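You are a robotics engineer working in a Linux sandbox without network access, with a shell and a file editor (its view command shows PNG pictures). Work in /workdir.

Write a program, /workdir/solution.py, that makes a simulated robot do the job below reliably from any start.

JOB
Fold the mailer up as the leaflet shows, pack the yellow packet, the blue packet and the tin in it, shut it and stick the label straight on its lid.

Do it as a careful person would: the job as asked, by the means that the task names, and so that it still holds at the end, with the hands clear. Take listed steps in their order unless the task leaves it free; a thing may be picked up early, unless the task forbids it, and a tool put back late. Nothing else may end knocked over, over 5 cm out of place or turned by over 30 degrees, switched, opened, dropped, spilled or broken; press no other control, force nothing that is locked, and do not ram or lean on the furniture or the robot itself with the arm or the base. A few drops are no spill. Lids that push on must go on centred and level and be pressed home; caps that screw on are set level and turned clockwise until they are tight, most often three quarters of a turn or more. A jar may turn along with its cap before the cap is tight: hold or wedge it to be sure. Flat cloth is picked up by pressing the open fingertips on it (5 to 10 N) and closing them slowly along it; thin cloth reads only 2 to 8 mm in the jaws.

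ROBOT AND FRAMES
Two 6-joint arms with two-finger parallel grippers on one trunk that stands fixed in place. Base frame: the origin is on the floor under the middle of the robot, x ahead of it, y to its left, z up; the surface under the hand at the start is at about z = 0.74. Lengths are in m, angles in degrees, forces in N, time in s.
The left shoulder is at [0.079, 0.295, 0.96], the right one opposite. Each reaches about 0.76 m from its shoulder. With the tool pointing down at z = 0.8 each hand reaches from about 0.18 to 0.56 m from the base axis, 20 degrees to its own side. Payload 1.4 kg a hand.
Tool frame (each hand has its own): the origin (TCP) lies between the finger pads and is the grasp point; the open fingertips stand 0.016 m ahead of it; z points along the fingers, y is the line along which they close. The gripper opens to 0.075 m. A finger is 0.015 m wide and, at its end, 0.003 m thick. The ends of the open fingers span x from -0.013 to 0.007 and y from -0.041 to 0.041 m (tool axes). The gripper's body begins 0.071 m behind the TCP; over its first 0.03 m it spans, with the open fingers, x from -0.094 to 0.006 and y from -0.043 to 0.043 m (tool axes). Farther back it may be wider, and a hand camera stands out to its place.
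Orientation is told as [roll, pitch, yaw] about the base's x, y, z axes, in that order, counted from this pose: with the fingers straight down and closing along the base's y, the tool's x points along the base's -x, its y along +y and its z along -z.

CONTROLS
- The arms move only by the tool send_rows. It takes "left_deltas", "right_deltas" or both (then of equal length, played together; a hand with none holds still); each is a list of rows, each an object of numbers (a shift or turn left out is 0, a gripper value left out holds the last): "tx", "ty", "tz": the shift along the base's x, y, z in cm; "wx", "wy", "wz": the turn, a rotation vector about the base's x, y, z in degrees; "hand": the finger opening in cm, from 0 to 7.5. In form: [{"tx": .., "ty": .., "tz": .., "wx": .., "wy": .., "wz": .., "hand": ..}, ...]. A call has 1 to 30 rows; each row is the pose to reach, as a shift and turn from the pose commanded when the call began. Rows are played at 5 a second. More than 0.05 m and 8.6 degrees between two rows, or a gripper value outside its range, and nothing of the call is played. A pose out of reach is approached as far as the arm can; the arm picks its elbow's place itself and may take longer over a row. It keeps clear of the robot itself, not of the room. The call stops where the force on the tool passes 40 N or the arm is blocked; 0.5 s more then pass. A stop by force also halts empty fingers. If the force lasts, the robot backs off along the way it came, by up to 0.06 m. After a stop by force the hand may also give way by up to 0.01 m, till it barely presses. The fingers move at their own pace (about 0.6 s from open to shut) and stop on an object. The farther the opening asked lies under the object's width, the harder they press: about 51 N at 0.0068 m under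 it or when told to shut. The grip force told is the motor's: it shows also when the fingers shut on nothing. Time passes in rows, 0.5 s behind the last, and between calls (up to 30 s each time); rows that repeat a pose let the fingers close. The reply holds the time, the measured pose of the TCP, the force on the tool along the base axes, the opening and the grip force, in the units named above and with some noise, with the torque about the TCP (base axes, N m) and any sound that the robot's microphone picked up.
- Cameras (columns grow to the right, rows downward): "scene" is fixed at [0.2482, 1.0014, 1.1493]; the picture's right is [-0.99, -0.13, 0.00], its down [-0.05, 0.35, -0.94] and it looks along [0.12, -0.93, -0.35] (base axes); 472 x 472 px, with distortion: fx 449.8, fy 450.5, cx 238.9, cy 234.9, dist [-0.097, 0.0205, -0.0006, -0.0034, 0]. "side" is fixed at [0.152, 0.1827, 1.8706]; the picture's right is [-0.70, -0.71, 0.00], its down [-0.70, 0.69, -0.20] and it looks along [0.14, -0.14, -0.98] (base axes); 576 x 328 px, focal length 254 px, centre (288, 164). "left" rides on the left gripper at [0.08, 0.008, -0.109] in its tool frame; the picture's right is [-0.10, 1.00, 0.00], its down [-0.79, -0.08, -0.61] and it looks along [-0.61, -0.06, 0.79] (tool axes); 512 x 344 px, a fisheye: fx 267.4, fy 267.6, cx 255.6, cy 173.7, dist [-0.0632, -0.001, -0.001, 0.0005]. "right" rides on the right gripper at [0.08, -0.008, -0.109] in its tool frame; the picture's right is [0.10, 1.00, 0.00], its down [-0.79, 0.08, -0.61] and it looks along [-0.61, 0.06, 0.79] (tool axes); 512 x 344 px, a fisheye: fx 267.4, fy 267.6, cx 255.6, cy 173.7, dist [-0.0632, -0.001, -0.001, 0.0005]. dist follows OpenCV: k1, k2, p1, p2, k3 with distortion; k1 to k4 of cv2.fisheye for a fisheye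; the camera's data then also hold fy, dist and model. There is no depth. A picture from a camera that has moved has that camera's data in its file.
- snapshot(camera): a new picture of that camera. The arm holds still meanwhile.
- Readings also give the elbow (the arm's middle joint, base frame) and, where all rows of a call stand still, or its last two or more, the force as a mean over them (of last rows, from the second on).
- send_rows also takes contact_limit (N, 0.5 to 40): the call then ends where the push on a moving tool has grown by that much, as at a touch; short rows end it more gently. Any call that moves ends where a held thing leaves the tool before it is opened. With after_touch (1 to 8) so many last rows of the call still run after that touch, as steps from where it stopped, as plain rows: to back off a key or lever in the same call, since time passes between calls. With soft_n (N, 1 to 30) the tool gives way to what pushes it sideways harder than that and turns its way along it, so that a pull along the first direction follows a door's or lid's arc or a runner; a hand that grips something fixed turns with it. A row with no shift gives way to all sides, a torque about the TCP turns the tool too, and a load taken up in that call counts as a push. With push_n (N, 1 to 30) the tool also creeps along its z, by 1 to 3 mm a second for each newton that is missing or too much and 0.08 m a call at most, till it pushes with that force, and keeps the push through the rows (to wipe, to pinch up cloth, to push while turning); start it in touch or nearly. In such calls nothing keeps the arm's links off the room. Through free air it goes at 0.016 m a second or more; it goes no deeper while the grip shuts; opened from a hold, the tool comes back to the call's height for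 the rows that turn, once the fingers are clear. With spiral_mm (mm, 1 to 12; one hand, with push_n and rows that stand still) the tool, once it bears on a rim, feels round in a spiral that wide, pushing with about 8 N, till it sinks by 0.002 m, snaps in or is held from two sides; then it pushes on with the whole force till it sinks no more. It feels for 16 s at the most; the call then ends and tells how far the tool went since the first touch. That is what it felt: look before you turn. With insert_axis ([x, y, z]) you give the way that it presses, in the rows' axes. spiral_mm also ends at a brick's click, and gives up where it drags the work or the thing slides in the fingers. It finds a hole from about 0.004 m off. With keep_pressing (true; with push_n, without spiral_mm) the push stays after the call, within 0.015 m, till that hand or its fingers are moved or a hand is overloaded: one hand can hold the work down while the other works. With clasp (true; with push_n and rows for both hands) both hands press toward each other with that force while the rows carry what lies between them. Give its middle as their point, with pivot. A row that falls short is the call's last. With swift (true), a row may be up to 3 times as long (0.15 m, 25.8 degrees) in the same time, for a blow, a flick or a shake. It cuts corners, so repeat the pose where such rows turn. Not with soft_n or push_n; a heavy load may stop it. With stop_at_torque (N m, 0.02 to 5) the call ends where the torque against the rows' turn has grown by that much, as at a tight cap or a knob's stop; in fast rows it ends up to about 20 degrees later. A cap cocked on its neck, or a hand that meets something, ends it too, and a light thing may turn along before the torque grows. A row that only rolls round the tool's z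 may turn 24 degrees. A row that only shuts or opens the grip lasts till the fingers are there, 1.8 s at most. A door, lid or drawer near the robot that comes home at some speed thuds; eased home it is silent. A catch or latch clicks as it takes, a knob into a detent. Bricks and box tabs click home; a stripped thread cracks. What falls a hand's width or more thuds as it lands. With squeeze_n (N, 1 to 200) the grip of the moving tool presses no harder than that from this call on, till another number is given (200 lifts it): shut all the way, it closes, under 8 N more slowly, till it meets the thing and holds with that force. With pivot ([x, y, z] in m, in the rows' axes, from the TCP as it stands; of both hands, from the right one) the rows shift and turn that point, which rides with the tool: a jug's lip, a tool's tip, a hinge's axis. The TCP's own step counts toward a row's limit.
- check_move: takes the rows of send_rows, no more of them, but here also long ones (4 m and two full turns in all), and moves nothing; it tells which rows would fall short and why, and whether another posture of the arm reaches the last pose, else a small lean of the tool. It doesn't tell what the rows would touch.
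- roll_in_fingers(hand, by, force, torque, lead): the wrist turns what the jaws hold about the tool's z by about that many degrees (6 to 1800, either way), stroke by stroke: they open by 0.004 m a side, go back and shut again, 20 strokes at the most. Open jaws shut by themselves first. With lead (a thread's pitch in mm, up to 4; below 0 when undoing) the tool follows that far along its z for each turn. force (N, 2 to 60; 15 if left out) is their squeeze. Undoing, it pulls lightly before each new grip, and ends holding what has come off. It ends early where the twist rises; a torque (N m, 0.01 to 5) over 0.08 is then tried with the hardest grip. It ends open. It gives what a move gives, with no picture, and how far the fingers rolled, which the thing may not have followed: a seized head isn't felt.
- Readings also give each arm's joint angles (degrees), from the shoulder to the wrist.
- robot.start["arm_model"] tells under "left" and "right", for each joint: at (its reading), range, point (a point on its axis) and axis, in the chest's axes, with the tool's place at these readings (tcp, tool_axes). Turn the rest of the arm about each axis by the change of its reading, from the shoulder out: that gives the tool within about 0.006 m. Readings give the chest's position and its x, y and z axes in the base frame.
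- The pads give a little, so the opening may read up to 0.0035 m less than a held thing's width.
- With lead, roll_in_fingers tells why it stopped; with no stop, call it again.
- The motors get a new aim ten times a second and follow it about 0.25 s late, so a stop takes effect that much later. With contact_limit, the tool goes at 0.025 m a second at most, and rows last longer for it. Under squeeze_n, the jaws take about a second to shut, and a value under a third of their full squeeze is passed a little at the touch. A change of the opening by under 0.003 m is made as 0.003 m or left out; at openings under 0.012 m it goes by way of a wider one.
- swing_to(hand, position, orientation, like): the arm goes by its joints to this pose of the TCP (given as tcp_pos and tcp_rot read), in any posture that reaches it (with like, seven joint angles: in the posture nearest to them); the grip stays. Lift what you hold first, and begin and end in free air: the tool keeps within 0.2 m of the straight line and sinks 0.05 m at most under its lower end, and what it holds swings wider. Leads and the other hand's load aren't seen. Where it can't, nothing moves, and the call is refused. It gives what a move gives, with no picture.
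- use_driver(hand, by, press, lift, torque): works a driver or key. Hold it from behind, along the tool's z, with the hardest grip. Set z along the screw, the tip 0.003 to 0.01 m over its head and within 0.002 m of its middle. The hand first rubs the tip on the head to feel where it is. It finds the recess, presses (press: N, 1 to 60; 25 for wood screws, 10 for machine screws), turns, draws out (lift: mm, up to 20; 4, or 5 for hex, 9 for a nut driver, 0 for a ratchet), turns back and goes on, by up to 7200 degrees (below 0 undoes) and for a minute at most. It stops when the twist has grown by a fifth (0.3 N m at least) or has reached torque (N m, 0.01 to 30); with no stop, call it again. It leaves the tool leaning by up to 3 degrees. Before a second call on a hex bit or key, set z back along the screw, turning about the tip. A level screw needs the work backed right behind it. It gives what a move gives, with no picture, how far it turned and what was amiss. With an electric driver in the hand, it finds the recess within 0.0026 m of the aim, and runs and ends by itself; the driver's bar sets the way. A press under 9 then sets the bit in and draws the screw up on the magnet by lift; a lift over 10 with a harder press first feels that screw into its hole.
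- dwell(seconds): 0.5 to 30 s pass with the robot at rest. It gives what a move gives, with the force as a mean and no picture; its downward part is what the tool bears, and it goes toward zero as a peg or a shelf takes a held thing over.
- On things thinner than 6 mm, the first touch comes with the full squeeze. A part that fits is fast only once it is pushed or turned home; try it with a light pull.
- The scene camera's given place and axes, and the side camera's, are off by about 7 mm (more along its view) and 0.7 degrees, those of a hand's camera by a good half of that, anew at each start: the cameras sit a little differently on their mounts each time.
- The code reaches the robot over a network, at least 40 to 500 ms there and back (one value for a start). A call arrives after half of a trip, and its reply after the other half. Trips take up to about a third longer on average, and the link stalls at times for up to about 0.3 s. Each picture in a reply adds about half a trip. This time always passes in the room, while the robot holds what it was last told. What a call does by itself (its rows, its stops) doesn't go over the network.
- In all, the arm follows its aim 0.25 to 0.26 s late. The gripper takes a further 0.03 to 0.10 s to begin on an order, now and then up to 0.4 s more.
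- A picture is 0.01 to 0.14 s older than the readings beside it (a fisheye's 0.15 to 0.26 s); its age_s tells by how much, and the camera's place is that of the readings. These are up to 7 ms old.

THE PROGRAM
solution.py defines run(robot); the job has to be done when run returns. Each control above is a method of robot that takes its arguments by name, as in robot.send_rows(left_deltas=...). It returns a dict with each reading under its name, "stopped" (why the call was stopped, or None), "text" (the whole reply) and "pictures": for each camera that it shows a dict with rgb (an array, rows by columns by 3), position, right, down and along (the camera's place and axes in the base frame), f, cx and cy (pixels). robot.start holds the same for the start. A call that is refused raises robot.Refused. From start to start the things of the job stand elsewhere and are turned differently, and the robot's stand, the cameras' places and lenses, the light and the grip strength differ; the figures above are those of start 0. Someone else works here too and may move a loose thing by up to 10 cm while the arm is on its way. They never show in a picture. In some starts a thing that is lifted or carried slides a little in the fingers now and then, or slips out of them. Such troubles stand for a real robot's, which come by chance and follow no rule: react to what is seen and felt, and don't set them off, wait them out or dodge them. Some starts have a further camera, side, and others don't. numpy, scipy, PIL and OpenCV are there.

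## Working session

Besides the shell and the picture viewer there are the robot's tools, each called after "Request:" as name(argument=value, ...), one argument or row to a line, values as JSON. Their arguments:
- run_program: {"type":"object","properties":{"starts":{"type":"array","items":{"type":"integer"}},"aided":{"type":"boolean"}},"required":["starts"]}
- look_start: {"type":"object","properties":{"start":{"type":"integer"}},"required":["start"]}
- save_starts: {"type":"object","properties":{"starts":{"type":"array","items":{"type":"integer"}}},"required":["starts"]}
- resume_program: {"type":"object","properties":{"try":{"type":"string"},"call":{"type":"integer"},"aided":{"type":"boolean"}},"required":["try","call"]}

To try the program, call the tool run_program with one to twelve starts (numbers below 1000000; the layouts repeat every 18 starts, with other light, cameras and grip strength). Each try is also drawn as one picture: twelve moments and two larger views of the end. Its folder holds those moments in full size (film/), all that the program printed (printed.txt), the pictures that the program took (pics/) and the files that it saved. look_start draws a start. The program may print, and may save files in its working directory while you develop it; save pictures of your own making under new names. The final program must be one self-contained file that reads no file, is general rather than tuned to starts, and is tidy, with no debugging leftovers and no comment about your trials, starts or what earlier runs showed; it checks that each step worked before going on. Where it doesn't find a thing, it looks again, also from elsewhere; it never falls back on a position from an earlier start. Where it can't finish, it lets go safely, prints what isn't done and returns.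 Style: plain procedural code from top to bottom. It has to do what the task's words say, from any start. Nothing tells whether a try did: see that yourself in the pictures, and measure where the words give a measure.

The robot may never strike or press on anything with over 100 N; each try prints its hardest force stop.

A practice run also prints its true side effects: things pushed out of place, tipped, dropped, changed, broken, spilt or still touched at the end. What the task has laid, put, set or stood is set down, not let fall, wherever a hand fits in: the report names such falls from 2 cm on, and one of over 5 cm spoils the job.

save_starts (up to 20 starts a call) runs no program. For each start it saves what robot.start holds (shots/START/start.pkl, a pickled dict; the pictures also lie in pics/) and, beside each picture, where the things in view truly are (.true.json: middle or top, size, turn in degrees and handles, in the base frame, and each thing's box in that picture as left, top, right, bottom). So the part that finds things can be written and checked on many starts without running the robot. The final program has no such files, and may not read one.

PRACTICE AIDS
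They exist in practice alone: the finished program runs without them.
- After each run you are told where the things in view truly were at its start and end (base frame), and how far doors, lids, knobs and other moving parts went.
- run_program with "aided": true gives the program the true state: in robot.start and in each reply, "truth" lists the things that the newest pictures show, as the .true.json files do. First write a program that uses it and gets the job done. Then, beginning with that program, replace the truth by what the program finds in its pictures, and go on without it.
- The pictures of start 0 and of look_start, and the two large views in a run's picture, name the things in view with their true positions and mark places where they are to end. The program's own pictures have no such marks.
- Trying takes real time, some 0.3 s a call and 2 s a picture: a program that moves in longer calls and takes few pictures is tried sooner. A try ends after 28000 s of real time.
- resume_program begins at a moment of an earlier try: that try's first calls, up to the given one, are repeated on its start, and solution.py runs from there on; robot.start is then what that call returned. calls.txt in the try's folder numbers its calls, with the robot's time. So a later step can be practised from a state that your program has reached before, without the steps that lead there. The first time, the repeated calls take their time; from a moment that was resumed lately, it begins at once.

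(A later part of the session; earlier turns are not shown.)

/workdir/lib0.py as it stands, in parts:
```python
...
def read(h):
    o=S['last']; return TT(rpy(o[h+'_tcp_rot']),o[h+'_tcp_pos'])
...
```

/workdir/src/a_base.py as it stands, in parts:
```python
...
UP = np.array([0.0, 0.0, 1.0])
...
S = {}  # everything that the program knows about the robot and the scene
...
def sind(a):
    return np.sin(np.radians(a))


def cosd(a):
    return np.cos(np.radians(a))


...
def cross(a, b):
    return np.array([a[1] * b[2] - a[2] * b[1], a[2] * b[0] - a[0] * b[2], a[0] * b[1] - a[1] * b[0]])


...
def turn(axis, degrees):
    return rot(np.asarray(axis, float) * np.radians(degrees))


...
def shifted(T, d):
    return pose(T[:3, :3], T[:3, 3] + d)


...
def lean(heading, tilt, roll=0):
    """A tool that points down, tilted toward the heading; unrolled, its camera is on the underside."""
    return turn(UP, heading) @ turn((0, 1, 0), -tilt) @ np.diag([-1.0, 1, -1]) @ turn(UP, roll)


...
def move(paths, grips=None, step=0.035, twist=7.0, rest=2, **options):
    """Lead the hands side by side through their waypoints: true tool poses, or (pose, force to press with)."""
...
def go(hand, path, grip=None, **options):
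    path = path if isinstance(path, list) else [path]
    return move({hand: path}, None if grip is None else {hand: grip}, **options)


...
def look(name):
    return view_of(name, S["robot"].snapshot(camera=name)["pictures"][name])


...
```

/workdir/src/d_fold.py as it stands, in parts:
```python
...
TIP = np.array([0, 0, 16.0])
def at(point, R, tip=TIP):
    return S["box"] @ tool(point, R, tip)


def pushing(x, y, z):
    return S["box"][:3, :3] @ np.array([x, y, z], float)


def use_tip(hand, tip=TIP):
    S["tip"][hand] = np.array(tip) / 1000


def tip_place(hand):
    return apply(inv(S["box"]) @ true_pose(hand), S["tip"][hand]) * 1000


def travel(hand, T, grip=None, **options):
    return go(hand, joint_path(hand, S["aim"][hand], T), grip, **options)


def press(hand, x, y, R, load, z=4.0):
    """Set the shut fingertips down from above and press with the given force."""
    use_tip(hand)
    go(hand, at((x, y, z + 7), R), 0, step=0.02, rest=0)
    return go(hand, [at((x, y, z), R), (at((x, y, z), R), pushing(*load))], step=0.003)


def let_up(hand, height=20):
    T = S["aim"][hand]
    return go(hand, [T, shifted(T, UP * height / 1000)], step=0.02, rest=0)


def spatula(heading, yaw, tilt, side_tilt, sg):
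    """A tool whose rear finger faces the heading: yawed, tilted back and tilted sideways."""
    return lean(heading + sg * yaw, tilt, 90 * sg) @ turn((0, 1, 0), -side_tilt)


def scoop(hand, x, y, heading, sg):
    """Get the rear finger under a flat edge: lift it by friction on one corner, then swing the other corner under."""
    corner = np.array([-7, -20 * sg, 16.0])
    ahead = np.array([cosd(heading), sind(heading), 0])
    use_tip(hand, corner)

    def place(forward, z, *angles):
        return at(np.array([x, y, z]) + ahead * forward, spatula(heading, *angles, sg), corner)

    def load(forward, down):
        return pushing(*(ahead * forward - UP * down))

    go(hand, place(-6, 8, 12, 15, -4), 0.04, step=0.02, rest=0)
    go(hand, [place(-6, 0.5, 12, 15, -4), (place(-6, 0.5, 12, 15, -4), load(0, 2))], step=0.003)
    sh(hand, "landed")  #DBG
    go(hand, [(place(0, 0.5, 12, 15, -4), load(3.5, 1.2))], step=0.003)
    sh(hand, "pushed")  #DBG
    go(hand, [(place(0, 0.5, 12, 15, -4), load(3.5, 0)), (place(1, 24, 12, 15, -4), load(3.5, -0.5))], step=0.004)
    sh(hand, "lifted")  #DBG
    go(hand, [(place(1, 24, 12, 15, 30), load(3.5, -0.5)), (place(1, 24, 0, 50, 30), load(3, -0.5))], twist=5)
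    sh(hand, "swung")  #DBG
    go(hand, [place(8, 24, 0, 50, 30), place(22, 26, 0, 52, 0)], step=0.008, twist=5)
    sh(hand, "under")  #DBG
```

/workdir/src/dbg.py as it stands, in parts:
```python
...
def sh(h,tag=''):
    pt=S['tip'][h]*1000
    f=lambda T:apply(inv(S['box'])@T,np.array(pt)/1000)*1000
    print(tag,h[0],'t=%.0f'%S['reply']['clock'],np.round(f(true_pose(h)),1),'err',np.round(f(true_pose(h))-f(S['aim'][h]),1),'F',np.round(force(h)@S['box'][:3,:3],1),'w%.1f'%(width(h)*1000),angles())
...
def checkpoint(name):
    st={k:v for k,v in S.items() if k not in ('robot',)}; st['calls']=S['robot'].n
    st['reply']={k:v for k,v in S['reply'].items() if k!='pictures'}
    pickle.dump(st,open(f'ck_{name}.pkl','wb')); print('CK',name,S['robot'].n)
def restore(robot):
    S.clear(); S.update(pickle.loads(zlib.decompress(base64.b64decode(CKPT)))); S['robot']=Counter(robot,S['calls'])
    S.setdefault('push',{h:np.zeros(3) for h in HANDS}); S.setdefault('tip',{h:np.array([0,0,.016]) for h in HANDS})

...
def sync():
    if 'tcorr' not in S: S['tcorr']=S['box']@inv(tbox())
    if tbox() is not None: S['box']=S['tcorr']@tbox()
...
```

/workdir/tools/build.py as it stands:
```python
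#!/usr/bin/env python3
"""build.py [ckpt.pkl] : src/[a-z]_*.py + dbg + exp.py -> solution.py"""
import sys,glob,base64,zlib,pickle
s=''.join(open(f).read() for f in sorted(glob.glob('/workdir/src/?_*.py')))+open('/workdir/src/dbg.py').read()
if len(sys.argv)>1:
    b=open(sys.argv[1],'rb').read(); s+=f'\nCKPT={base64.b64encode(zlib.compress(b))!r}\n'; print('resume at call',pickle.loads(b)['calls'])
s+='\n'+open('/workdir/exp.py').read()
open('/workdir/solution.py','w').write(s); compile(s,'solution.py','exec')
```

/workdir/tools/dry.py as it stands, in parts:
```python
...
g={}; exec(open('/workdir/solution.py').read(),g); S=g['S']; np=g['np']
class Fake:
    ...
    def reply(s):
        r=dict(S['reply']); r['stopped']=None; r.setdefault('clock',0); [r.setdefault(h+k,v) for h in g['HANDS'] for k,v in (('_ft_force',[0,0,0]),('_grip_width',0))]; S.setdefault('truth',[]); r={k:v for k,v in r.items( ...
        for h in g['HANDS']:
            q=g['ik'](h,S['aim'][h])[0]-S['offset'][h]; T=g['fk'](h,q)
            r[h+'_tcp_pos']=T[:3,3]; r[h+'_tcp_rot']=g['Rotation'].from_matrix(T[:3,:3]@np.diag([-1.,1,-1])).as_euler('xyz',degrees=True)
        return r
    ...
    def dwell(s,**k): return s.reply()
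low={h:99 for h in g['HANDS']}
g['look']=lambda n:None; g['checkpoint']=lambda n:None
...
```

Request:
run_program(
  starts=[5],
  aided=true,
)

```text
start 5: the program ran to its end; ended at 122 s after 43 calls; force stops 0; side effects: none; picture: runs/025_start5/film.png
truly, at the start (base frame, m): mailer middle [0.397, -0.002, 0.741], turned 6.0 degrees; packet middle [0.563, 0.312, 0.748], turned 127.0 degrees; mailer inside top [0.397, 0.002, 0.743], turned 6.0 degrees; packet middle [0.331, 0.41, 0.748], turned 55.0 degrees; tin middle [0.487, 0.504, 0.748], turned 121.0 degrees; label middle [0.266, -0.317, 0.815], turned -97.0 degrees; label feeder middle [0.304, -0.322, 0.777], turned -97.0 degrees; mailer tuck flap middle [0.369, 0.261, 0.741], turned to -0.0 degrees (shut 90.0, open 0.0); mailer left lid wing middle [0.272, 0.164, 0.741], turned to 0.0 degrees (shut 90.0, open 0.0); mailer lid middle [0.378, 0.176, 0.741], turned to -0.0 degrees (shut 90.0, open 0.0); mailer left back ear middle [0.277, 0.074, 0.741], turned to 0.0 degrees (shut 90.0, open 0.0); mailer back wall middle [0.388, 0.088, 0.741], turned to -0.0 degrees (shut 90.0, open 0.0); mailer right lid wing middle [0.484, 0.187, 0.741], turned to 0.0 degrees (shut 90.0, open 0.0); mailer right back ear middle [0.499, 0.098, 0.741], turned to 0.0 degrees (shut 90.0, open 0.0); mailer left outer wall middle [0.27, -0.016, 0.741], turned to -0.0 degrees (shut 90.0, open 0.0); mailer left front ear middle [0.296, -0.103, 0.741], turned to -0.0 degrees (shut 90.0, open 0.0)
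truly, at the end (base frame, m): mailer middle [0.397, -0.002, 0.741], turned 6.0 degrees; packet middle [0.563, 0.312, 0.748], turned 127.0 degrees; mailer inside top [0.397, 0.002, 0.743], turned 6.0 degrees; packet middle [0.331, 0.41, 0.748], turned 55.0 degrees; tin middle [0.487, 0.504, 0.748], turned 121.0 degrees; label middle [0.266, -0.317, 0.815], turned -97.0 degrees; label feeder middle [0.304, -0.322, 0.777], turned -97.0 degrees; mailer tuck flap middle [0.369, 0.261, 0.741], turned to -0.0 degrees (shut 90.0, open 0.0); mailer left lid wing middle [0.272, 0.164, 0.741], turned to 0.0 degrees (shut 90.0, open 0.0); mailer lid middle [0.378, 0.176, 0.741], turned to -0.0 degrees (shut 90.0, open 0.0); mailer right lid wing middle [0.484, 0.187, 0.741], turned to 0.0 degrees (shut 90.0, open 0.0); mailer left front ear middle [0.296, -0.103, 0.741], turned to -0.0 degrees (shut 90.0, open 0.0); mailer front wall middle [0.407, -0.092, 0.741], turned to 0.0 degrees (shut 90.0, open 0.0); mailer back wall middle [0.388, 0.088, 0.741], turned to -0.0 degrees (shut 90.0, open 0.0); mailer left back ear middle [0.277, 0.074, 0.741], turned to 0.0 degrees (shut 90.0, open 0.0); mailer right back ear middle [0.499, 0.098, 0.741], turned to 0.0 degrees (shut 90.0, open 0.0)
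truly, parts that move: mailer tuck flap turns from 90 (shut) to 0 (open) degrees: -0 at the start, -0 to -0 on the way, -0 at the end; mailer left lid wing turns from 90 (shut) to 0 (open) degrees: 0 at the start, 0 to 0 on the way, 0 at the end; mailer lid turns from 90 (shut) to 0 (open) degrees: -0 at the start, -0 to -0 on the way, -0 at the end; mailer left back ear turns from 90 (shut) to 0 (open) degrees: 0 at the start, 0 to 0 on the way, 0 at the end; mailer back wall turns from 90 (shut) to 0 (open) degrees: -0 at the start, -0 to -0 on the way, -0 at the end; mailer right lid wing turns from 90 (shut) to 0 (open) degrees: 0 at the start, 0 to 0 on the way, 0 at the end; mailer right back ear turns from 90 (shut) to 0 (open) degrees: 0 at the start, 0 to 0 on the way, 0 at the end; mailer left outer wall turns from 90 (shut) to 0 (open) degrees: -0 at the start, -0 to -0 on the way, -0 at the end
#DBG cal left 0.1 1 [-0.  -0.  -0.  -0.3  1.7 -0.4] [0.394  0.0084 6.3951]
#DBG cal left 1.2 1 [-0.   0.8 -0.5 -0.6  1.3 -1.2] [ 0.399  -0.0018  5.3903]
#DBG cal left 1.6 1 [ 0.   0.2 -0.1 -0.1  1.3 -0.9] [0.3983 0.0001 5.8164]
#DBG cal left 3.3 1 [-0.   0.2 -0.2 -0.1  1.3 -0.9] [ 0.3988 -0.0002  5.9143]
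#DBG cal left 1.9 1 [ 0.   0.  -0.2 -0.1  1.3 -0.9] [ 0.3993 -0.0002  6.0206]
#DBG cal left 1.4 1 [ 0.   0.1 -0.3  0.   1.4 -0.9] [ 0.3991 -0.      5.9979]
#DBG cal left 1.6 1 [ 0.   0.1 -0.2  0.   1.5 -0.9] [ 0.3993 -0.0001  5.9966]
#DBG cal left 2.7 1 [ 0.   0.1 -0.4  0.1  1.5 -0.8] [ 0.4001 -0.0002  6.0666]
#DBG cal right 0.1 1 [-0.1  0.2  0.2  0.8  1.4 -0.6] [ 0.3996 -0.0008  5.9574]
#DBG cal right 0.6 1 [-0.4 -0.1 -0.1  1.3  1.1 -0.8] [ 0.3988 -0.0017  5.8158]
#DBG cal right 3.6 1 [-0.3 -0.6  0.7  1.   1.2 -0.8] [ 0.3983 -0.0025  5.7236]
#DBG cal right 1.2 1 [-0.3 -0.4  0.6  0.9  1.3 -0.8] [ 0.3979 -0.003   5.638 ]
#DBG cal right 2.5 1 [-0.3 -0.3 -0.   1.4  1.4 -0.9] [ 0.3988 -0.0026  5.8229]
#DBG cal right 5.1 1 [-0.4 -0.3  0.6  0.8  1.3 -0.7] [ 0.397  -0.0053  5.4894]
#DBG cal right 3.1 1 [-0.4 -0.2  0.4  0.9  1.3 -0.6] [ 0.3971 -0.0055  5.5043]
#DBG cal right 3.1 1 [-0.3 -0.2  0.5  0.8  1.3 -0.6] [ 0.3972 -0.0059  5.5307]
[ 0.3972 -0.0059  5.5307] [ 0.397 -0.002  6.   ]
CK cal 43
```

```bash
cd /workdir; python3 - <<'E'
s=open('src/d_fold.py').read()
a=s.index('def scoop')
s=s[:a]+'''def scoop(hand, x, y, heading, sg):
    """Get the rear finger under a flat edge: lift it by friction on one corner, then swing the other corner under."""
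    corner = np.array([-7, -20 * sg, 16.0])
    ahead = np.array([cosd(heading), sind(heading), 0])
    edge = np.array([x, y, 0.0])
    use_tip(hand, corner)

    def place(forward, z, *angles, push=0, down=0):
        T = at(edge + ahead * forward + UP * z, spatula(heading, *angles, sg), corner)
        return T, pushing(*(ahead * push - UP * down))

    travel(hand, place(-6, 50, 12, 15, -4)[0], 0.04, rest=0)
    go(hand, place(-6, 9, 12, 15, -4), step=0.02, rest=0)
    go(hand, [place(-6, 0, 12, 15, -4), place(-6, 0, 12, 15, -4, down=1.5)], step=0.003)
    edge[2] = tip_place(hand)[2]
    sh(hand, "landed")  #DBG
    go(hand, place(0, 0, 12, 15, -4, push=2.5, down=1.5), step=0.003)
    edge += ahead * ((tip_place(hand) - edge) @ ahead)
    sh(hand, "pushed")  #DBG
    go(hand, [place(0, 0, 12, 15, -4, push=3.5, down=1.5), place(0, 0, 12, 15, -4, push=3.5),
              place(1, 22, 12, 15, -4, push=3.5)], step=0.005)
    sh(hand, "lifted")  #DBG
    go(hand, [place(1, 22, 12, 15, 30, push=3.5), place(1, 22, 0, 50, 30, push=3.5)])
    sh(hand, "swung")  #DBG
    go(hand, [place(18, 22, 0, 50, 30), place(24, 22, 0, 52, 0)], step=0.006)
    sh(hand, "under")  #DBG


def arc(hinge, out, radius, angles, R, tip=TIP, push=0.0):
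    """Waypoints that take a fingertip round a level hinge, pressing the way it goes."""
    hinge, out = np.array(hinge, float), np.array([*out, 0.0])
    return [(at(hinge + radius * (out * cosd(a) + UP * sind(a)), R, tip), pushing(*(push * (UP * cosd(a) - out * sind(a)))))
            for a in angles]


def draw_back(hand, distance):
    """Along the tool's own axis."""
    T = S["aim"][hand]
    return go(hand, [T, shifted(T, -T[:3, 2] * distance / 1000)], rest=0)


def fold_front():
    x, hinge, out = -28, (-28, -54, 1.4), (0, -1)
    hold = lean(-70, 35, -90)
    travel("left", at((x, 90, 60), hold), 0, rest=0)
    press("left", x, 90, hold, (0, -1, -9))
    scoop("right", x, -126, 90, 1)
    R, pad = lean(90, 52, 90), (0, -20, 16)
    use_tip("right", pad)
    let_up("left", 12)
    go("right", arc(hinge, out, 50, [20], R, pad, 2), step=0.01)
    press("left", x, 8, hold, (0, -1, -11))
    sh("right", "held")  #DBG
    go("right", arc(hinge, out, 50, range(30, 91, 15), R, pad, 3), step=0.01)
    sh("right", "up")  #DBG
    go("right", arc(hinge, out, 50, [70, 50, 35], R, pad), step=0.02, rest=0)
    draw_back("right", 45)
    let_up("left", 12)
    press("left", x, 42, hold, (0, -1, -10))
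    use_tip("right")
    go("right", [at((x, -135, 18), R), at((x, -110, 15), R)], 0, step=0.015, rest=0)
    R = lean(90, 45, 90)
    go("right", arc(hinge, out, 50, [30, 50], R) + arc(hinge, out, 50, range(70, 151, 16), R, push=2.5), step=0.012)
    sh("right", "over")  #DBG
    go("right", arc(hinge, out, 54, [125, 100, 75, 50], R), step=0.025, rest=0)
    draw_back("right", 40)
    let_up("left", 90)
    sh("right", "done")  #DBG


def fold_back():
    x, hinge, out = 0, (0, 54, 1.4), (0, 1)
    hold = lean(50, 25, 70)
    go("right", shifted(S["aim"]["right"], UP * 0.06), rest=0)
    travel("left", at((x, 304, 90), spatula(-90, 12, 15, -4, -1)), 0.04, rest=0)
    travel("right", at((x, 5, 90), hold), 0, rest=0)
    press("right", x, 5, hold, (0, 1, -9))
    scoop("left", x, 297.5, -90, -1)
    R, pad = lean(-80, 50, -90), (0, 20, 16)
    use_tip("left", pad)
    go("left", arc(hinge, out, 220, range(12, 93, 10), R, pad, 0.7), step=0.025)
    sh("left", "up")  #DBG
    go("left", arc(hinge, out, 220, [75, 60, 45, 35], R, pad), rest=0)
    draw_back("left", 50)
    let_up("right", 90)
    fence = lean(85, 50, 90)
    go("right", [at((x, -90, 90), lean(70, 35, 80)), at((x, -85, 30), fence), at((x, -68, 9), fence)], step=0.025, rest=0)
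    go("right", [at((x, -63, 5), fence), (at((x, -59, 5), fence), pushing(0, 0, -1))], step=0.003)
    use_tip("left")
    go("left", at((x, 300, 90), R), 0, rest=0)
    go("left", at((x, 110, 28), R), step=0.025, rest=0)
    sh("left", "behind")  #DBG
    R = lean(-80, 45, -90)
    for angles, push in (([45, 60], 0), ([75, 90], 1.5), ([105, 120], 2.5), ([135, 148], 2.5)):
        path = arc(hinge, out, 55, angles, R, push=push)
        move({"left": path, "right": [(S["aim"]["right"], pushing(0, 0, -1) - F * [1, 1, 0] * 0.6) for _, F in path]}, step=0.012)
        sh("left", "over")  #DBG
    move({"left": arc(hinge, out, 60, [125, 100, 75, 50], R), "right": [S["aim"]["right"]]}, step=0.025, rest=0)
    draw_back("left", 60)
    draw_back("right", 40)
    sh("left", "done")  #DBG
'''
open('src/d_fold.py','w').write(s)
s=open('tools/dry.py').read()
s=s.replace('''        for h in g['HANDS']:
            low[h]''','''        for h in g['HANDS']:
            if h+'_deltas' in k and 'hand' in k[h+'_deltas'][-1]: W[h]=k[h+'_deltas'][-1]['hand']*10
            low[h]''').replace("low={h:99","W={h:1000*0.04 for h in g['HANDS']}\nlow={h:99")
open('tools/dry.py','w').write(s)
E
cat > exp.py <<'E'
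def run(robot):
    restore(robot); robot=S['robot']
    fold_front(); look('scene'); sync(); checkpoint('front')
    fold_back(); look('scene'); sync(); checkpoint('back')
E
python3 tools/build.py runs/025_start5/ck_cal.pkl; python3 tools/dry.py
```

```text
resume at call 43
limits: 0 [] [] {'left': 28, 'right': 25}
```

Request:
resume_program(
  try="025_start5",
  call=43,
  aided=true,
)

```text
start 5: the program ran to its end; ended at 246 s after 54 calls; force stops 0; side effects: none; picture: runs/026_start5/film.png
truly, at the start (base frame, m): mailer middle [0.397, -0.002, 0.741], turned 6.0 degrees; packet middle [0.563, 0.312, 0.748], turned 127.0 degrees; mailer inside top [0.397, 0.002, 0.743], turned 6.0 degrees; packet middle [0.331, 0.41, 0.748], turned 55.0 degrees; tin middle [0.487, 0.504, 0.748], turned 121.0 degrees; label middle [0.266, -0.317, 0.815], turned -97.0 degrees; label feeder middle [0.304, -0.322, 0.777], turned -97.0 degrees; mailer tuck flap middle [0.369, 0.261, 0.741], turned to -0.0 degrees (shut 90.0, open 0.0); mailer left lid wing middle [0.272, 0.164, 0.741], turned to 0.0 degrees (shut 90.0, open 0.0); mailer lid middle [0.378, 0.176, 0.741], turned to -0.0 degrees (shut 90.0, open 0.0); mailer left back ear middle [0.277, 0.074, 0.741], turned to 0.0 degrees (shut 90.0, open 0.0); mailer back wall middle [0.388, 0.088, 0.741], turned to -0.0 degrees (shut 90.0, open 0.0); mailer right lid wing middle [0.484, 0.187, 0.741], turned to 0.0 degrees (shut 90.0, open 0.0); mailer right back ear middle [0.499, 0.098, 0.741], turned to 0.0 degrees (shut 90.0, open 0.0); mailer left outer wall middle [0.27, -0.016, 0.741], turned to -0.0 degrees (shut 90.0, open 0.0); mailer left front ear middle [0.296, -0.103, 0.741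], turned to -0.0 degrees (shut 90.0, open 0.0)
truly, at the end (base frame, m): mailer middle [0.402, -0.077, 0.742], turned 11.0 degrees; packet middle [0.563, 0.312, 0.748], turned 127.0 degrees; mailer inside top [0.402, -0.073, 0.743], turned 11.0 degrees; packet middle [0.331, 0.41, 0.748], turned 55.0 degrees; tin middle [0.487, 0.504, 0.748], turned 121.0 degrees; label middle [0.266, -0.317, 0.815], turned -97.0 degrees; mailer tuck flap middle [0.363, 0.125, 0.887], turned to 0.9 degrees (shut 90.0, open 0.0); mailer lid middle [0.375, 0.065, 0.828], turned to 0.8 degrees (shut 90.0, open 0.0); mailer front wall middle [0.42, -0.166, 0.742], turned to 0.7 degrees (shut 90.0, open 0.0); mailer back wall middle [0.387, 0.002, 0.766], turned to 42.9 degrees (shut 90.0, open 0.0); mailer right lid wing middle [0.479, 0.085, 0.827], turned to 0.0 degrees (shut 90.0, open 0.0); mailer left front ear middle [0.31, -0.186, 0.742], turned to 0.1 degrees (shut 90.0, open 0.0); mailer left outer wall middle [0.277, -0.102, 0.742], turned to 0.0 degrees (shut 90.0, open 0.0); mailer right front ear middle [0.529, -0.143, 0.742], turned to 0.0 degrees (shut 90.0, open 0.0); mailer left lid wing middle [0.27, 0.044, 0.827], turned to 0.0 degrees (shut 90.0, open 0.0); mailer right outer wall middle [0.528, -0.053, 0.742], turned to 0.0 degrees (shut 90.0, open 0.0)
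truly, parts that move: mailer tuck flap turns from 90 (shut) to 0 (open) degrees: -0 at the start, -0 to 4 on the way, 0.9 at the end; mailer left lid wing turns from 90 (shut) to 0 (open) degrees: 0 at the start, 0 to 0.1 on the way, 0 at the end; mailer lid turns from 90 (shut) to 0 (open) degrees: -0 at the start, -0.5 to 10.2 on the way, 0.8 at the end; mailer left back ear turns from 90 (shut) to 0 (open) degrees: 0 at the start, 0 to 0.1 on the way, 0.1 at the end; mailer back wall turns from 90 (shut) to 0 (open) degrees: -0 at the start, -0 to 84.9 on the way, 42.9 at the end; mailer right lid wing turns from 90 (shut) to 0 (open) degrees: 0 at the start, 0 to 0 on the way, 0 at the end; mailer right back ear turns from 90 (shut) to 0 (open) degrees: 0 at the start, 0 to 0 on the way, 0 at the end; mailer left outer wall turns from 90 (shut) to 0 (open) degrees: -0 at the start, -0 to 0.2 on the way, 0 at the end
397, -0.003, 0.741] 6.0 t0
pushed r t=139 [ -27.7 -125.5    0.2] err [0.3 0.5 0.4] F [-1.5 -4.1  2.2] w40.3  | [0.397, -0.003, 0.742] 6.0 t0
lifted r t=142 [ -27.7 -124.5   19.3] err [ 0.3  0.  -2.6] F [-0.1 -3.  -1.6] w40.3 bw=5 fw=2 | [0.397, -0.002, 0.746] 6.0 t5
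swung r t=146 [ -34.2 -114.8   25.8] err [-6.2  9.7  3.9] F [-0.2 -0.1  1.7] w40.0 fw=1 | [0.397, -0.002, 0.741] 6.0 t0
under r t=149 [ -28.6 -101.2   21.4] err [-0.6  0.3 -0.5] F [-1.6  0.4  0.7] w40.0 fw=1 | [0.397, -0.002, 0.741] 6.0 t0
held r t=157 [-26.5 -96.3  25.8] err [1.5 4.6 7.3] F [-0.1 -0.2  0.3] w40.0 fw=1 | [0.397, -0.003, 0.741] 6.0 t0
up r t=160 [-30.9 -45.1  56.4] err [-2.9  8.9  5. ] F [ 1.3 -0.2 -0.6] w40.0 fw=1 | [0.397, -0.003, 0.741] 6.0 t0
over r t=176 [-29.8 -10.8  19.3] err [-1.8 -0.1 -7.1] F [-1.1 -0.6  1.1] w0.0 fw=1 | [0.398, -0.003, 0.741] 6.0 t0
done r t=182 [ -26.4 -117.6   72.3] err [ 1.6 -0.6  1.2] F [-0.7  0.7 -0.3] w0.0 fw=1 | [0.398, -0.003, 0.741] 6.0 t0
CK front 69
landed l t=200 [ -2.3 301.4   1.3] err [-2.3 -2.1  1.3] F [0.2 0.5 3.6] w40.0 fw=1 | [0.398, -0.003, 0.741] 6.0 t0
pushed l t=202 [ -2.4 299.4   1.5] err [-2.4  1.9  0.2] F [0.5 4.5 1.3] w40.3 fw=1 | [0.398, -0.003, 0.741] 6.0 t0
lifted l t=204 [ -2.9 298.6  22.5] err [-2.9  0.2 -0.8] F [-0.4  2.9 -1.2] w40.2 fw=1 bw=3 lid=3 | [0.398, -0.003, 0.741] 6.0 t0
swung l t=208 [ -2.4 297.   24.5] err [-2.4 -1.3  1.2] F [-0.6  2.3  0.7] w40.1 tf=1 fw=1 bw=4 lid=4 | [0.398, -0.003, 0.741] 6.0 t0
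under l t=211 [ -1.  279.   20.2] err [-1.   3.7 -3. ] F [-1.2  0.2  0.2] w40.0 tf=2 fw=1 bw=5 lid=4 | [0.398, -0.003, 0.741] 6.0 t0
up l t=216 [ -0.1  47.6 219.1] err [-0.1  1.3 -2.1] F [-1.9  1.7  0.2] w40.0 tf=4 bw=85 fw=1 lid=10 | [0.398, -0.003, 0.741] 6.0 t0
behind l t=231 [ -2.  111.9  28.8] err [-2.   1.9  0.8] F [-1.2  0.5  0.8] w0.0 bw=48 lid=2 tf=1 | [0.398, -0.003, 0.742] 6.0 t0
over l t=234 [-1.7 84.5 46.7] err [-1.7  3.  -2.3] F [-0.6  1.  -0.8] w0.0 fw=3 bw=61 lid=2 | [0.398, -0.004, 0.744] 6.0 t3
over l t=236 [-1.  58.1 52.6] err [-1.   4.1 -3.8] F [-0.6  3.5  0.5] w0.0 bw=76 fw=5 lid=1 | [0.399, -0.01, 0.746] 6.0 t5
over l t=238 [-2.2 27.5 42.1] err [-2.2  1.  -6.9] F [-1.3  2.2  0.2] w0.0 bw=72 fw=1 | [0.402, -0.045, 0.742] 10.0 t1
over l t=240 [-1.3  8.7 24.6] err [-1.3  1.4 -6. ] F [-1.3  0.8  1.2] w0.0 bw=63 lid=2 fw=1 | [0.402, -0.077, 0.741] 11.0 t0
done l t=245 [-10.2 134.3  89.5] err [-2.9 -0.  -0.3] F [ 0.2 -0.  -0.3] w0.0 tf=1 lid=1 fw=1 bw=43 | [0.402, -0.077, 0.742] 11.0 t0
CK back 97
```

```bash
cd /workdir; python3 - <<'E'
s=open('src/d_fold.py').read()
a=s.index('def spatula'); b=s.index('def arc(')
s=s[:a]+'''def scoop(hand, x, y, heading, sg):
    """Get the rear finger under a flat edge: lift it by friction, then swing one corner of the fingertip under it."""
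    corner = np.array([-7, -20 * sg, 16.0])
    ahead = np.array([cosd(heading), sind(heading), 0])
    edge = np.array([x, y, 0.0])
    use_tip(hand, corner)

    def place(forward, z, tilt, swing, push=0, down=0):
        R = lean(heading, tilt, 90 * sg) @ turn((0, 1, 0), -swing)
        return at(edge + ahead * forward + UP * z, R, corner), pushing(*(ahead * push - UP * down))

    travel(hand, place(-6, 50, 20, -1)[0], 0.04, rest=0)
    go(hand, place(-6, 9, 20, -1), step=0.02, rest=0)
    go(hand, [place(-6, 0, 20, -1), place(-6, 0, 20, -1, down=1.5)], step=0.003)
    edge[2] = tip_place(hand)[2]
    sh(hand, "landed")  #DBG
    go(hand, place(0, 0, 20, -1, push=3, down=1.5), step=0.003)
    edge += ahead * ((tip_place(hand) - edge) @ ahead)
    sh(hand, "pushed")  #DBG
    go(hand, [place(0, 0, 20, -1, 3.5, 1.5), place(0, 0, 20, -1, 3.5), place(0, 6, 20, -1, 3.5), place(0, 13, 22, 20, 3.5)], step=0.006)
    sh(hand, "lifted")  #DBG
    go(hand, [place(3, 13, 40, 20, 2.5), place(16, 14, 50, 20, 1)], step=0.006)
    sh(hand, "swung")  #DBG
    go(hand, [place(24, 16, 52, 0)], step=0.006)
    sh(hand, "under")  #DBG


'''+s[b:]
s=s.replace('''at((x, 90, 60), hold), 0, rest=0)
    press("left", x, 90,''','''at((x, 150, 60), hold), 0, rest=0)
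    press("left", x, 150,''').replace('spatula(-90, 12, 15, -4, -1)','lean(-90, 20, -90)').replace('''    let_up("left", 12)
    go("right", arc(hinge, out, 50, [20]''','''    let_up("left", 30)
    go("left", at((x, 8, 35), hold), rest=0)
    go("right", arc(hinge, out, 50, [18]''')
open('src/d_fold.py','w').write(s)
E
python3 tools/build.py runs/025_start5/ck_cal.pkl; python3 tools/dry.py
```

```text
resume at call 43
limits: 0 [] [] {'left': 34, 'right': 25}
```

Request:
resume_program(
  try="025_start5",
  call=43,
  aided=true,
)

```text
start 5: the program ran to its end; ended at 243 s after 55 calls; force stops 0; side effects: none; picture: runs/027_start5/film.png
truly, at the start (base frame, m): mailer middle [0.397, -0.002, 0.741], turned 6.0 degrees; packet middle [0.563, 0.312, 0.748], turned 127.0 degrees; mailer inside top [0.397, 0.002, 0.743], turned 6.0 degrees; packet middle [0.331, 0.41, 0.748], turned 55.0 degrees; tin middle [0.487, 0.504, 0.748], turned 121.0 degrees; label middle [0.266, -0.317, 0.815], turned -97.0 degrees; label feeder middle [0.304, -0.322, 0.777], turned -97.0 degrees; mailer tuck flap middle [0.369, 0.261, 0.741], turned to -0.0 degrees (shut 90.0, open 0.0); mailer left lid wing middle [0.272, 0.164, 0.741], turned to 0.0 degrees (shut 90.0, open 0.0); mailer lid middle [0.378, 0.176, 0.741], turned to -0.0 degrees (shut 90.0, open 0.0); mailer left back ear middle [0.277, 0.074, 0.741], turned to 0.0 degrees (shut 90.0, open 0.0); mailer back wall middle [0.388, 0.088, 0.741], turned to -0.0 degrees (shut 90.0, open 0.0); mailer right lid wing middle [0.484, 0.187, 0.741], turned to 0.0 degrees (shut 90.0, open 0.0); mailer right back ear middle [0.499, 0.098, 0.741], turned to 0.0 degrees (shut 90.0, open 0.0);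 mailer left outer wall middle [0.27, -0.016, 0.741], turned to -0.0 degrees (shut 90.0, open 0.0); mailer left front ear middle [0.296, -0.103, 0.741], turned to -0.0 degrees (shut 90.0, open 0.0)
truly, at the end (base frame, m): mailer middle [0.399, -0.005, 0.741], turned 6.0 degrees; packet middle [0.563, 0.312, 0.748], turned 127.0 degrees; mailer inside top [0.398, -0.001, 0.743], turned 6.0 degrees; packet middle [0.331, 0.41, 0.748], turned 55.0 degrees; tin middle [0.487, 0.504, 0.748], turned 121.0 degrees; label middle [0.266, -0.317, 0.815], turned -97.0 degrees; mailer front wall middle [0.408, -0.095, 0.742], turned to 0.0 degrees (shut 90.0, open 0.0); mailer lid middle [0.381, 0.173, 0.742], turned to 0.0 degrees (shut 90.0, open 0.0); mailer back wall middle [0.39, 0.085, 0.741], turned to -0.0 degrees (shut 90.0, open 0.0); mailer left front ear middle [0.297, -0.105, 0.742], turned to 0.0 degrees (shut 90.0, open 0.0); mailer right front ear middle [0.518, -0.083, 0.742], turned to 0.0 degrees (shut 90.0, open 0.0); mailer left lid wing middle [0.275, 0.162, 0.742], turned to 0.1 degrees (shut 90.0, open 0.0); mailer left back ear middle [0.279, 0.072, 0.742], turned to 0.1 degrees (shut 90.0, open 0.0); mailer tuck flap middle [0.373, 0.258, 0.742], turned to -0.0 degrees (shut 90.0, open 0.0); mailer right lid wing middle [0.487, 0.183, 0.742], turned to 0.0 degrees (shut 90.0, open 0.0); mailer left outer wall middle [0.272, -0.018, 0.742], turned to 0.1 degrees (shut 90.0, open 0.0)
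truly, parts that move: mailer tuck flap turns from 90 (shut) to 0 (open) degrees: -0 at the start, -0 to -0 on the way, -0 at the end; mailer left lid wing turns from 90 (shut) to 0 (open) degrees: 0 at the start, 0 to 0.1 on the way, 0.1 at the end; mailer lid turns from 90 (shut) to 0 (open) degrees: -0 at the start, -0 to 1.2 on the way, 0 at the end; mailer left back ear turns from 90 (shut) to 0 (open) degrees: 0 at the start, 0 to 0.1 on the way, 0.1 at the end; mailer back wall turns from 90 (shut) to 0 (open) degrees: -0 at the start, -0 to 0.9 on the way, -0 at the end; mailer right lid wing turns from 90 (shut) to 0 (open) degrees: 0 at the start, 0 to 0 on the way, 0 at the end; mailer right back ear turns from 90 (shut) to 0 (open) degrees: 0 at the start, 0 to 0 on the way, 0 at the end; mailer left outer wall turns from 90 (shut) to 0 (open) degrees: -0 at the start, -0 to 0.2 on the way, 0.1 at the end
landed r t=138 [ -28.6 -131.6    0.1] err [-0.6  0.4  0.1] F [0.5 0.3 4.6] w39.9  | [0.397, -0.003, 0.742] 6.0 t0
pushed r t=139 [ -27.6 -125.6    0.5] err [0.4 0.4 0.4] F [-0.7 -4.2  1.9] w40.2  | [0.397, -0.003, 0.742] 6.0 t0
lifted r t=142 [ -28.2 -126.9   11.4] err [-0.2 -1.3 -1.7] F [ 2.  -3.6 -1.5] w40.3 lid=1 bw=1 | [0.397, -0.003, 0.744] 6.0 t1
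swung r t=144 [ -30.9 -107.2   14.4] err [-2.9  2.5  0.4] F [ 0.4 -0.3  1.4] w40.0  | [0.397, -0.003, 0.742] 6.0 t0
under r t=146 [ -27.2 -101.4   15.8] err [ 0.8  0.3 -0.3] F [-2.1  0.7  0.9] w40.0  | [0.397, -0.003, 0.742] 6.0 t0
held r t=156 [-26.5 -96.   24.2] err [1.5 5.5 7.3] F [ 0.3 -0.1  0.1] w40.0  | [0.397, -0.003, 0.741] 6.0 t0
up r t=159 [-29.8 -44.3  56.6] err [-1.8  9.7  5.2] F [ 1.3 -0.4 -0.9] w40.0  | [0.397, -0.003, 0.741] 6.0 t0
over r t=176 [-31.  -10.   21.1] err [-3.   0.7 -5.3] F [-1.5 -0.7  0.9] w0.0  | [0.397, -0.003, 0.741] 6.0 t0
done r t=182 [ -27.5 -117.8   70.4] err [ 0.5 -0.8 -0.6] F [ 0.4  0.6 -0.5] w0.0  | [0.398, -0.004, 0.741] 6.0 t0
CK front 70
landed l t=199 [ -1.5 302.8   1.1] err [-1.5 -0.7  1.1] F [-1.1  0.2  3.7] w39.9  | [0.398, -0.003, 0.741] 6.0 t0
pushed l t=201 [ -1.6 300.6   1.4] err [-1.6  3.1  0.3] F [-2.1  4.2  1.8] w40.3  | [0.398, -0.003, 0.741] 6.0 t0
lifted l t=204 [ -1.3 302.2  13.3] err [-1.3  1.6 -0.8] F [ 1.6  3.8 -1. ] w40.3 bw=1 lid=1 | [0.398, -0.003, 0.741] 6.0 t0
swung l t=206 [  4.6 297.   11.2] err [ 4.6 12.4 -3.9] F [-1.7  4.1  1.2] w40.0  | [0.399, -0.006, 0.741] 6.0 t0
under l t=208 [  0.1 276.   17.3] err [ 0.1 -0.5  0.2] F [-1.1 -0.5  0.8] w40.0  | [0.399, -0.006, 0.741] 6.0 t0
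up l t=213 [  0.9  41.2 222.2] err [ 0.9 -5.2  1. ] F [-0.8 -0.2 -0.3] w40.0  | [0.399, -0.006, 0.741] 6.0 t0
behind l t=229 [ -0.3 109.5  27.9] err [-0.3 -0.5 -0.1] F [0.1 0.5 1.5] w0.0  | [0.399, -0.006, 0.741] 6.0 t0
over l t=231 [ 0.2 81.3 49.1] err [ 0.2 -0.2  0.1] F [ 0.1  0.2 -1.2] w0.0  | [0.399, -0.006, 0.741] 6.0 t0
over l t=233 [ 0.1 48.9 60. ] err [ 0.1 -5.1  3.6] F [-1.3  0.5  0.7] w0.0  | [0.399, -0.005, 0.741] 6.0 t0
over l t=235 [-2.4 23.  49.7] err [-2.4 -3.5  0.7] F [-0.2  0.3  0.7] w0.0  | [0.399, -0.005, 0.741] 6.0 t0
over l t=237 [-3.2  8.8 23.9] err [-3.2  1.4 -6.7] F [-1.1  1.1  0.6] w0.0  | [0.399, -0.005, 0.741] 6.0 t0
done l t=242 [ -7.2 133.4  91.4] err [ 0.2 -0.9  1.7] F [ 0.5  0.1 -0.4] w0.0  | [0.399, -0.005, 0.741] 6.0 t0
CK back 98
```

```bash
cd /workdir; cat >> src/dbg.py <<'E'
def cen(n):
    r=[x['centre'] for x in S['truth'] if x['name']=='mailer '+n]
    return np.array(r[0]) if r else np.full(3,np.nan)
E
cat > exp.py <<'E'
def trial(hand,x,y,heading,sg,flap,N,psi,phi,lift,sig,psi2,phi2):
    corner = np.array([-7, -20 * sg, 16.0]); ahead = np.array([cosd(heading), sind(heading), 0]); edge = np.array([x, y, 0.0]); use_tip(hand, corner)
    def place(forward, z, yaw, tilt, swing, push=0, down=0):
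        R = lean(heading+sg*yaw, tilt, 90 * sg) @ turn((0, 1, 0), -swing)
        return at(edge + ahead * forward + UP * z, R, corner), pushing(*(ahead * push - UP * down))
    o=(psi,phi,-psi*phi/45); out=[]
    def note(): e=tip_place(hand)-edge; out.append('%.0f(%.1f,%.1f,%.1f)'%((cen(flap)[2]-.7415)*1000,e@ahead,e@cross(UP,ahead),e[2]))
    travel(hand, place(-6, 30, *o)[0], 0.04, rest=0)
    go(hand, place(-6, 9, *o), step=0.02, rest=0)
    go(hand, [place(-6, 0, *o), place(-6, 0, *o, down=1.5)], step=0.003)
    edge[2] = tip_place(hand)[2]
    go(hand, place(0, 0, *o, push=2.5, down=1.5), step=0.003)
    edge += ahead * ((tip_place(hand) - edge) @ ahead)
    go(hand, [place(0, 0, *o, N, 1.5), place(0, 0, *o, N), place(0, lift, *o, N)], step=0.006); note()
    go(hand, [place(0, lift, psi, phi, sig, N)]); note()
    go(hand, [place(0, lift, psi2, phi2, sig, N)]); note()
    go(hand, [place(4, lift, 0, 50, sig, N*.7)]); note()
    go(hand, [place(16, lift, 0, 50, sig), place(22, lift, 0, 52, 0)], step=0.006); note()
    print((N,psi,phi,lift,sig,psi2,phi2),*out)
    go(hand,[place(-10,lift+3,0,50,0),place(-10,30,0,50,0)],rest=0); sync()
def run(robot):
    restore(robot); robot=S['robot']
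    x=-28; hold = lean(-70, 35, -90)
    travel("left", at((x, 150, 60), hold), 0, rest=0)
    press("left", x, 150, hold, (0, -1, -11))
    for v in [(3.5,12,15,12,28,0,30),(3.5,20,15,12,28,0,30),(2.5,20,15,12,28,0,30),(5,20,15,12,28,0,30),(3.5,20,8,12,35,-10,25),(3.5,20,25,12,28,0,35),(3.5,20,15,9,20,0,30),(3.5,20,15,18,35,0,30),(3.5,30,15,12,35,5,30),(3.5,12,15,12,28,0,30)]:
        trial('right',x,-126,90,1,'front wall',*v)
E
python3 tools/build.py runs/025_start5/ck_cal.pkl; python3 tools/dry.py
```

```text
resume at call 43
limits: 0 [] [] {'left': 37, 'right': 25}
```

Request:
resume_program(
  try="025_start5",
  call=43,
  aided=true,
)

```text
start 5: the program ran to its end; ended at 336 s after 103 calls; force stops 0; side effects: refill lid is still touched; picture: runs/028_start5/film.png
truly, at the start (base frame, m): mailer middle [0.397, -0.002, 0.741], turned 6.0 degrees; packet middle [0.563, 0.312, 0.748], turned 127.0 degrees; mailer inside top [0.397, 0.002, 0.743], turned 6.0 degrees; packet middle [0.331, 0.41, 0.748], turned 55.0 degrees; tin middle [0.487, 0.504, 0.748], turned 121.0 degrees; label middle [0.266, -0.317, 0.815], turned -97.0 degrees; label feeder middle [0.304, -0.322, 0.777], turned -97.0 degrees; mailer tuck flap middle [0.369, 0.261, 0.741], turned to -0.0 degrees (shut 90.0, open 0.0); mailer left lid wing middle [0.272, 0.164, 0.741], turned to 0.0 degrees (shut 90.0, open 0.0); mailer lid middle [0.378, 0.176, 0.741], turned to -0.0 degrees (shut 90.0, open 0.0); mailer left back ear middle [0.277, 0.074, 0.741], turned to 0.0 degrees (shut 90.0, open 0.0); mailer back wall middle [0.388, 0.088, 0.741], turned to -0.0 degrees (shut 90.0, open 0.0); mailer right lid wing middle [0.484, 0.187, 0.741], turned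 to 0.0 degrees (shut 90.0, open 0.0); mailer right back ear middle [0.499, 0.098, 0.741], turned to 0.0 degrees (shut 90.0, open 0.0); mailer left outer wall middle [0.27, -0.016, 0.741], turned to -0.0 degrees (shut 90.0, open 0.0); mailer left front ear middle [0.296, -0.103, 0.741], turned to -0.0 degrees (shut 90.0, open 0.0)
truly, at the end (base frame, m): mailer middle [0.398, -0.002, 0.742], turned 7.0 degrees; packet middle [0.563, 0.312, 0.748], turned 127.0 degrees; mailer inside top [0.398, 0.002, 0.743], turned 7.0 degrees; packet middle [0.331, 0.41, 0.748], turned 55.0 degrees; tin middle [0.487, 0.504, 0.748], turned 121.0 degrees; label middle [0.266, -0.317, 0.815], turned -97.0 degrees; mailer lid middle [0.378, 0.177, 0.741], turned to 0.1 degrees (shut 90.0, open 0.0); mailer back wall middle [0.388, 0.088, 0.742], turned to -0.2 degrees (shut 90.0, open 0.0); mailer front wall middle [0.409, -0.091, 0.742], turned to 1.0 degrees (shut 90.0, open 0.0); mailer left lid wing middle [0.272, 0.164, 0.742], turned to 0.1 degrees (shut 90.0, open 0.0); mailer left back ear middle [0.277, 0.074, 0.742], turned to 0.1 degrees (shut 90.0, open 0.0); mailer left front ear middle [0.298, -0.103, 0.742], turned to 0.0 degrees (shut 90.0, open 0.0); mailer tuck flap middle [0.368, 0.261, 0.742], turned to 0.0 degrees (shut 90.0, open 0.0); mailer right lid wing middle [0.484, 0.188, 0.742], turned to 0.1 degrees (shut 90.0, open 0.0); mailer right front ear middle [0.519, -0.078, 0.742], turned to 0.0 degrees (shut 90.0, open 0.0); mailer right back ear middle [0.499, 0.099, 0.742], turned to 0.0 degrees (shut 90.0, open 0.0)
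truly, parts that move: mailer tuck flap turns from 90 (shut) to 0 (open) degrees: -0 at the start, -0 to -0 on the way, 0 at the end; mailer left lid wing turns from 90 (shut) to 0 (open) degrees: 0 at the start, 0 to 0.1 on the way, 0.1 at the end; mailer lid turns from 90 (shut) to 0 (open) degrees: -0 at the start, -0 to 4.4 on the way, 0.1 at the end; mailer left back ear turns from 90 (shut) to 0 (open) degrees: 0 at the start, 0 to 0.1 on the way, 0.1 at the end; mailer back wall turns from 90 (shut) to 0 (open) degrees: -0 at the start, -0.2 to 3.3 on the way, -0.2 at the end; mailer right lid wing turns from 90 (shut) to 0 (open) degrees: 0 at the start, 0 to 0.1 on the way, 0.1 at the end; mailer right back ear turns from 90 (shut) to 0 (open) degrees: 0 at the start, 0 to 0 on the way, 0 at the end; mailer left outer wall turns from 90 (shut) to 0 (open) degrees: -0 at the start, -0.1 to 0.1 on the way, -0 at the end
(3.5, 12, 15, 12, 28, 0, 30) 8(0.5,0.7,10.4) 8(0.7,0.0,11.4) 7(-0.7,0.3,10.8) 14(5.8,3.1,12.1) 21(19.6,2.5,10.7)
(3.5, 20, 15, 12, 28, 0, 30) 8(0.1,1.0,10.7) 10(0.9,-0.8,12.2) 12(1.8,-0.3,13.1) 13(5.0,1.8,11.2) 20(19.2,2.2,10.0)
(2.5, 20, 15, 12, 28, 0, 30) 7(-0.2,1.6,9.2) 9(0.4,-0.1,11.7) 10(0.4,0.1,12.2) 14(5.7,2.5,12.1) 21(20.1,1.6,10.9)
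(5, 20, 15, 12, 28, 0, 30) 6(1.1,-0.3,8.9) 11(1.9,-1.5,12.6) 13(2.7,-1.1,13.5) 14(5.7,1.0,12.3) 20(19.6,0.6,10.1)
(3.5, 20, 8, 12, 35, -10, 25) 8(0.6,-0.8,10.4) 0(12.3,-3.6,15.4) 0(18.1,-1.6,16.7) 0(12.2,2.8,14.8) 0(21.5,-0.5,11.0)
(3.5, 20, 25, 12, 28, 0, 35) 7(0.6,0.2,10.9) 0(14.5,-0.1,15.8) 0(14.3,2.1,17.6) 0(11.6,4.2,14.3) 0(22.8,-0.8,12.0)
(3.5, 20, 15, 9, 20, 0, 30) 3(0.6,0.5,5.7) 5(0.4,-0.4,7.7) 6(-0.7,-0.2,8.2) 12(6.7,2.7,8.7) 17(19.9,1.5,5.5)
(3.5, 20, 15, 18, 35, 0, 30) 12(1.1,0.1,15.2) 16(2.0,-1.2,18.7) 17(2.2,-1.1,18.9) 16(4.5,0.6,16.9) 25(21.2,1.8,15.3)
(3.5, 30, 15, 12, 35, 5, 30) 7(0.5,-0.1,9.1) 11(1.5,-1.8,11.9) 13(2.3,-1.7,13.1) 12(3.6,-0.5,11.8) 20(20.4,0.7,9.0)
(3.5, 12, 15, 12, 28, 0, 30) 7(0.8,-1.1,9.2) 9(1.6,-2.0,11.0) 11(1.5,-1.7,12.4) 12(3.7,0.8,12.0) 20(20.6,1.6,9.3)
```

```bash
cd /workdir; python3 - <<'E'
s=open('exp.py').read()
a=s.index('    go(hand, [place(0, 0, *o, N, 1.5)'); b=s.index('    go(hand, [place(4, lift')
s=s[:a]+'''    go(hand, [place(0, 0, *o, N, 1.5), place(0, 0, *o, N), place(0, 6, *o, N), place(0, lift, psi, phi, sig, N), place(0, lift, psi2, phi2, sig, N)], step=0.006); note()
'''+s[b:]
a=s.index('    for v in [')
s=s[:a]+'''    V=[(3.5,18,13,14,28,0,30),(3.5,20,8,12,35,-10,25),(3.5,20,25,12,28,0,35),(3.5,12,10,14,24,0,25),(3.5,25,15,14,28,0,30),(2.5,18,13,14,28,0,30),(3.5,18,20,14,28,0,30)]
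    for v in V: trial('right',x,-126,90,1,'front wall',*v)
    let_up('left',90); go('right',shifted(S['aim']['right'],UP*.06)); hold=lean(50,25,70)
    travel("left", at((0, 304, 90), lean(-90,20,-90)), 0.04, rest=0)
    travel("right", at((0, 5, 90), hold), 0, rest=0)
    press("right", 0, 5, hold, (0, 1, -10))
    for v in V: trial('left',0,297.5,-90,-1,'tuck flap',*v)
'''
open('exp.py','w').write(s)
E
python3 tools/build.py runs/025_start5/ck_cal.pkl; python3 tools/dry.py
```

```text
resume at call 43
limits: 0 [] [] {'left': 16, 'right': 25}
```

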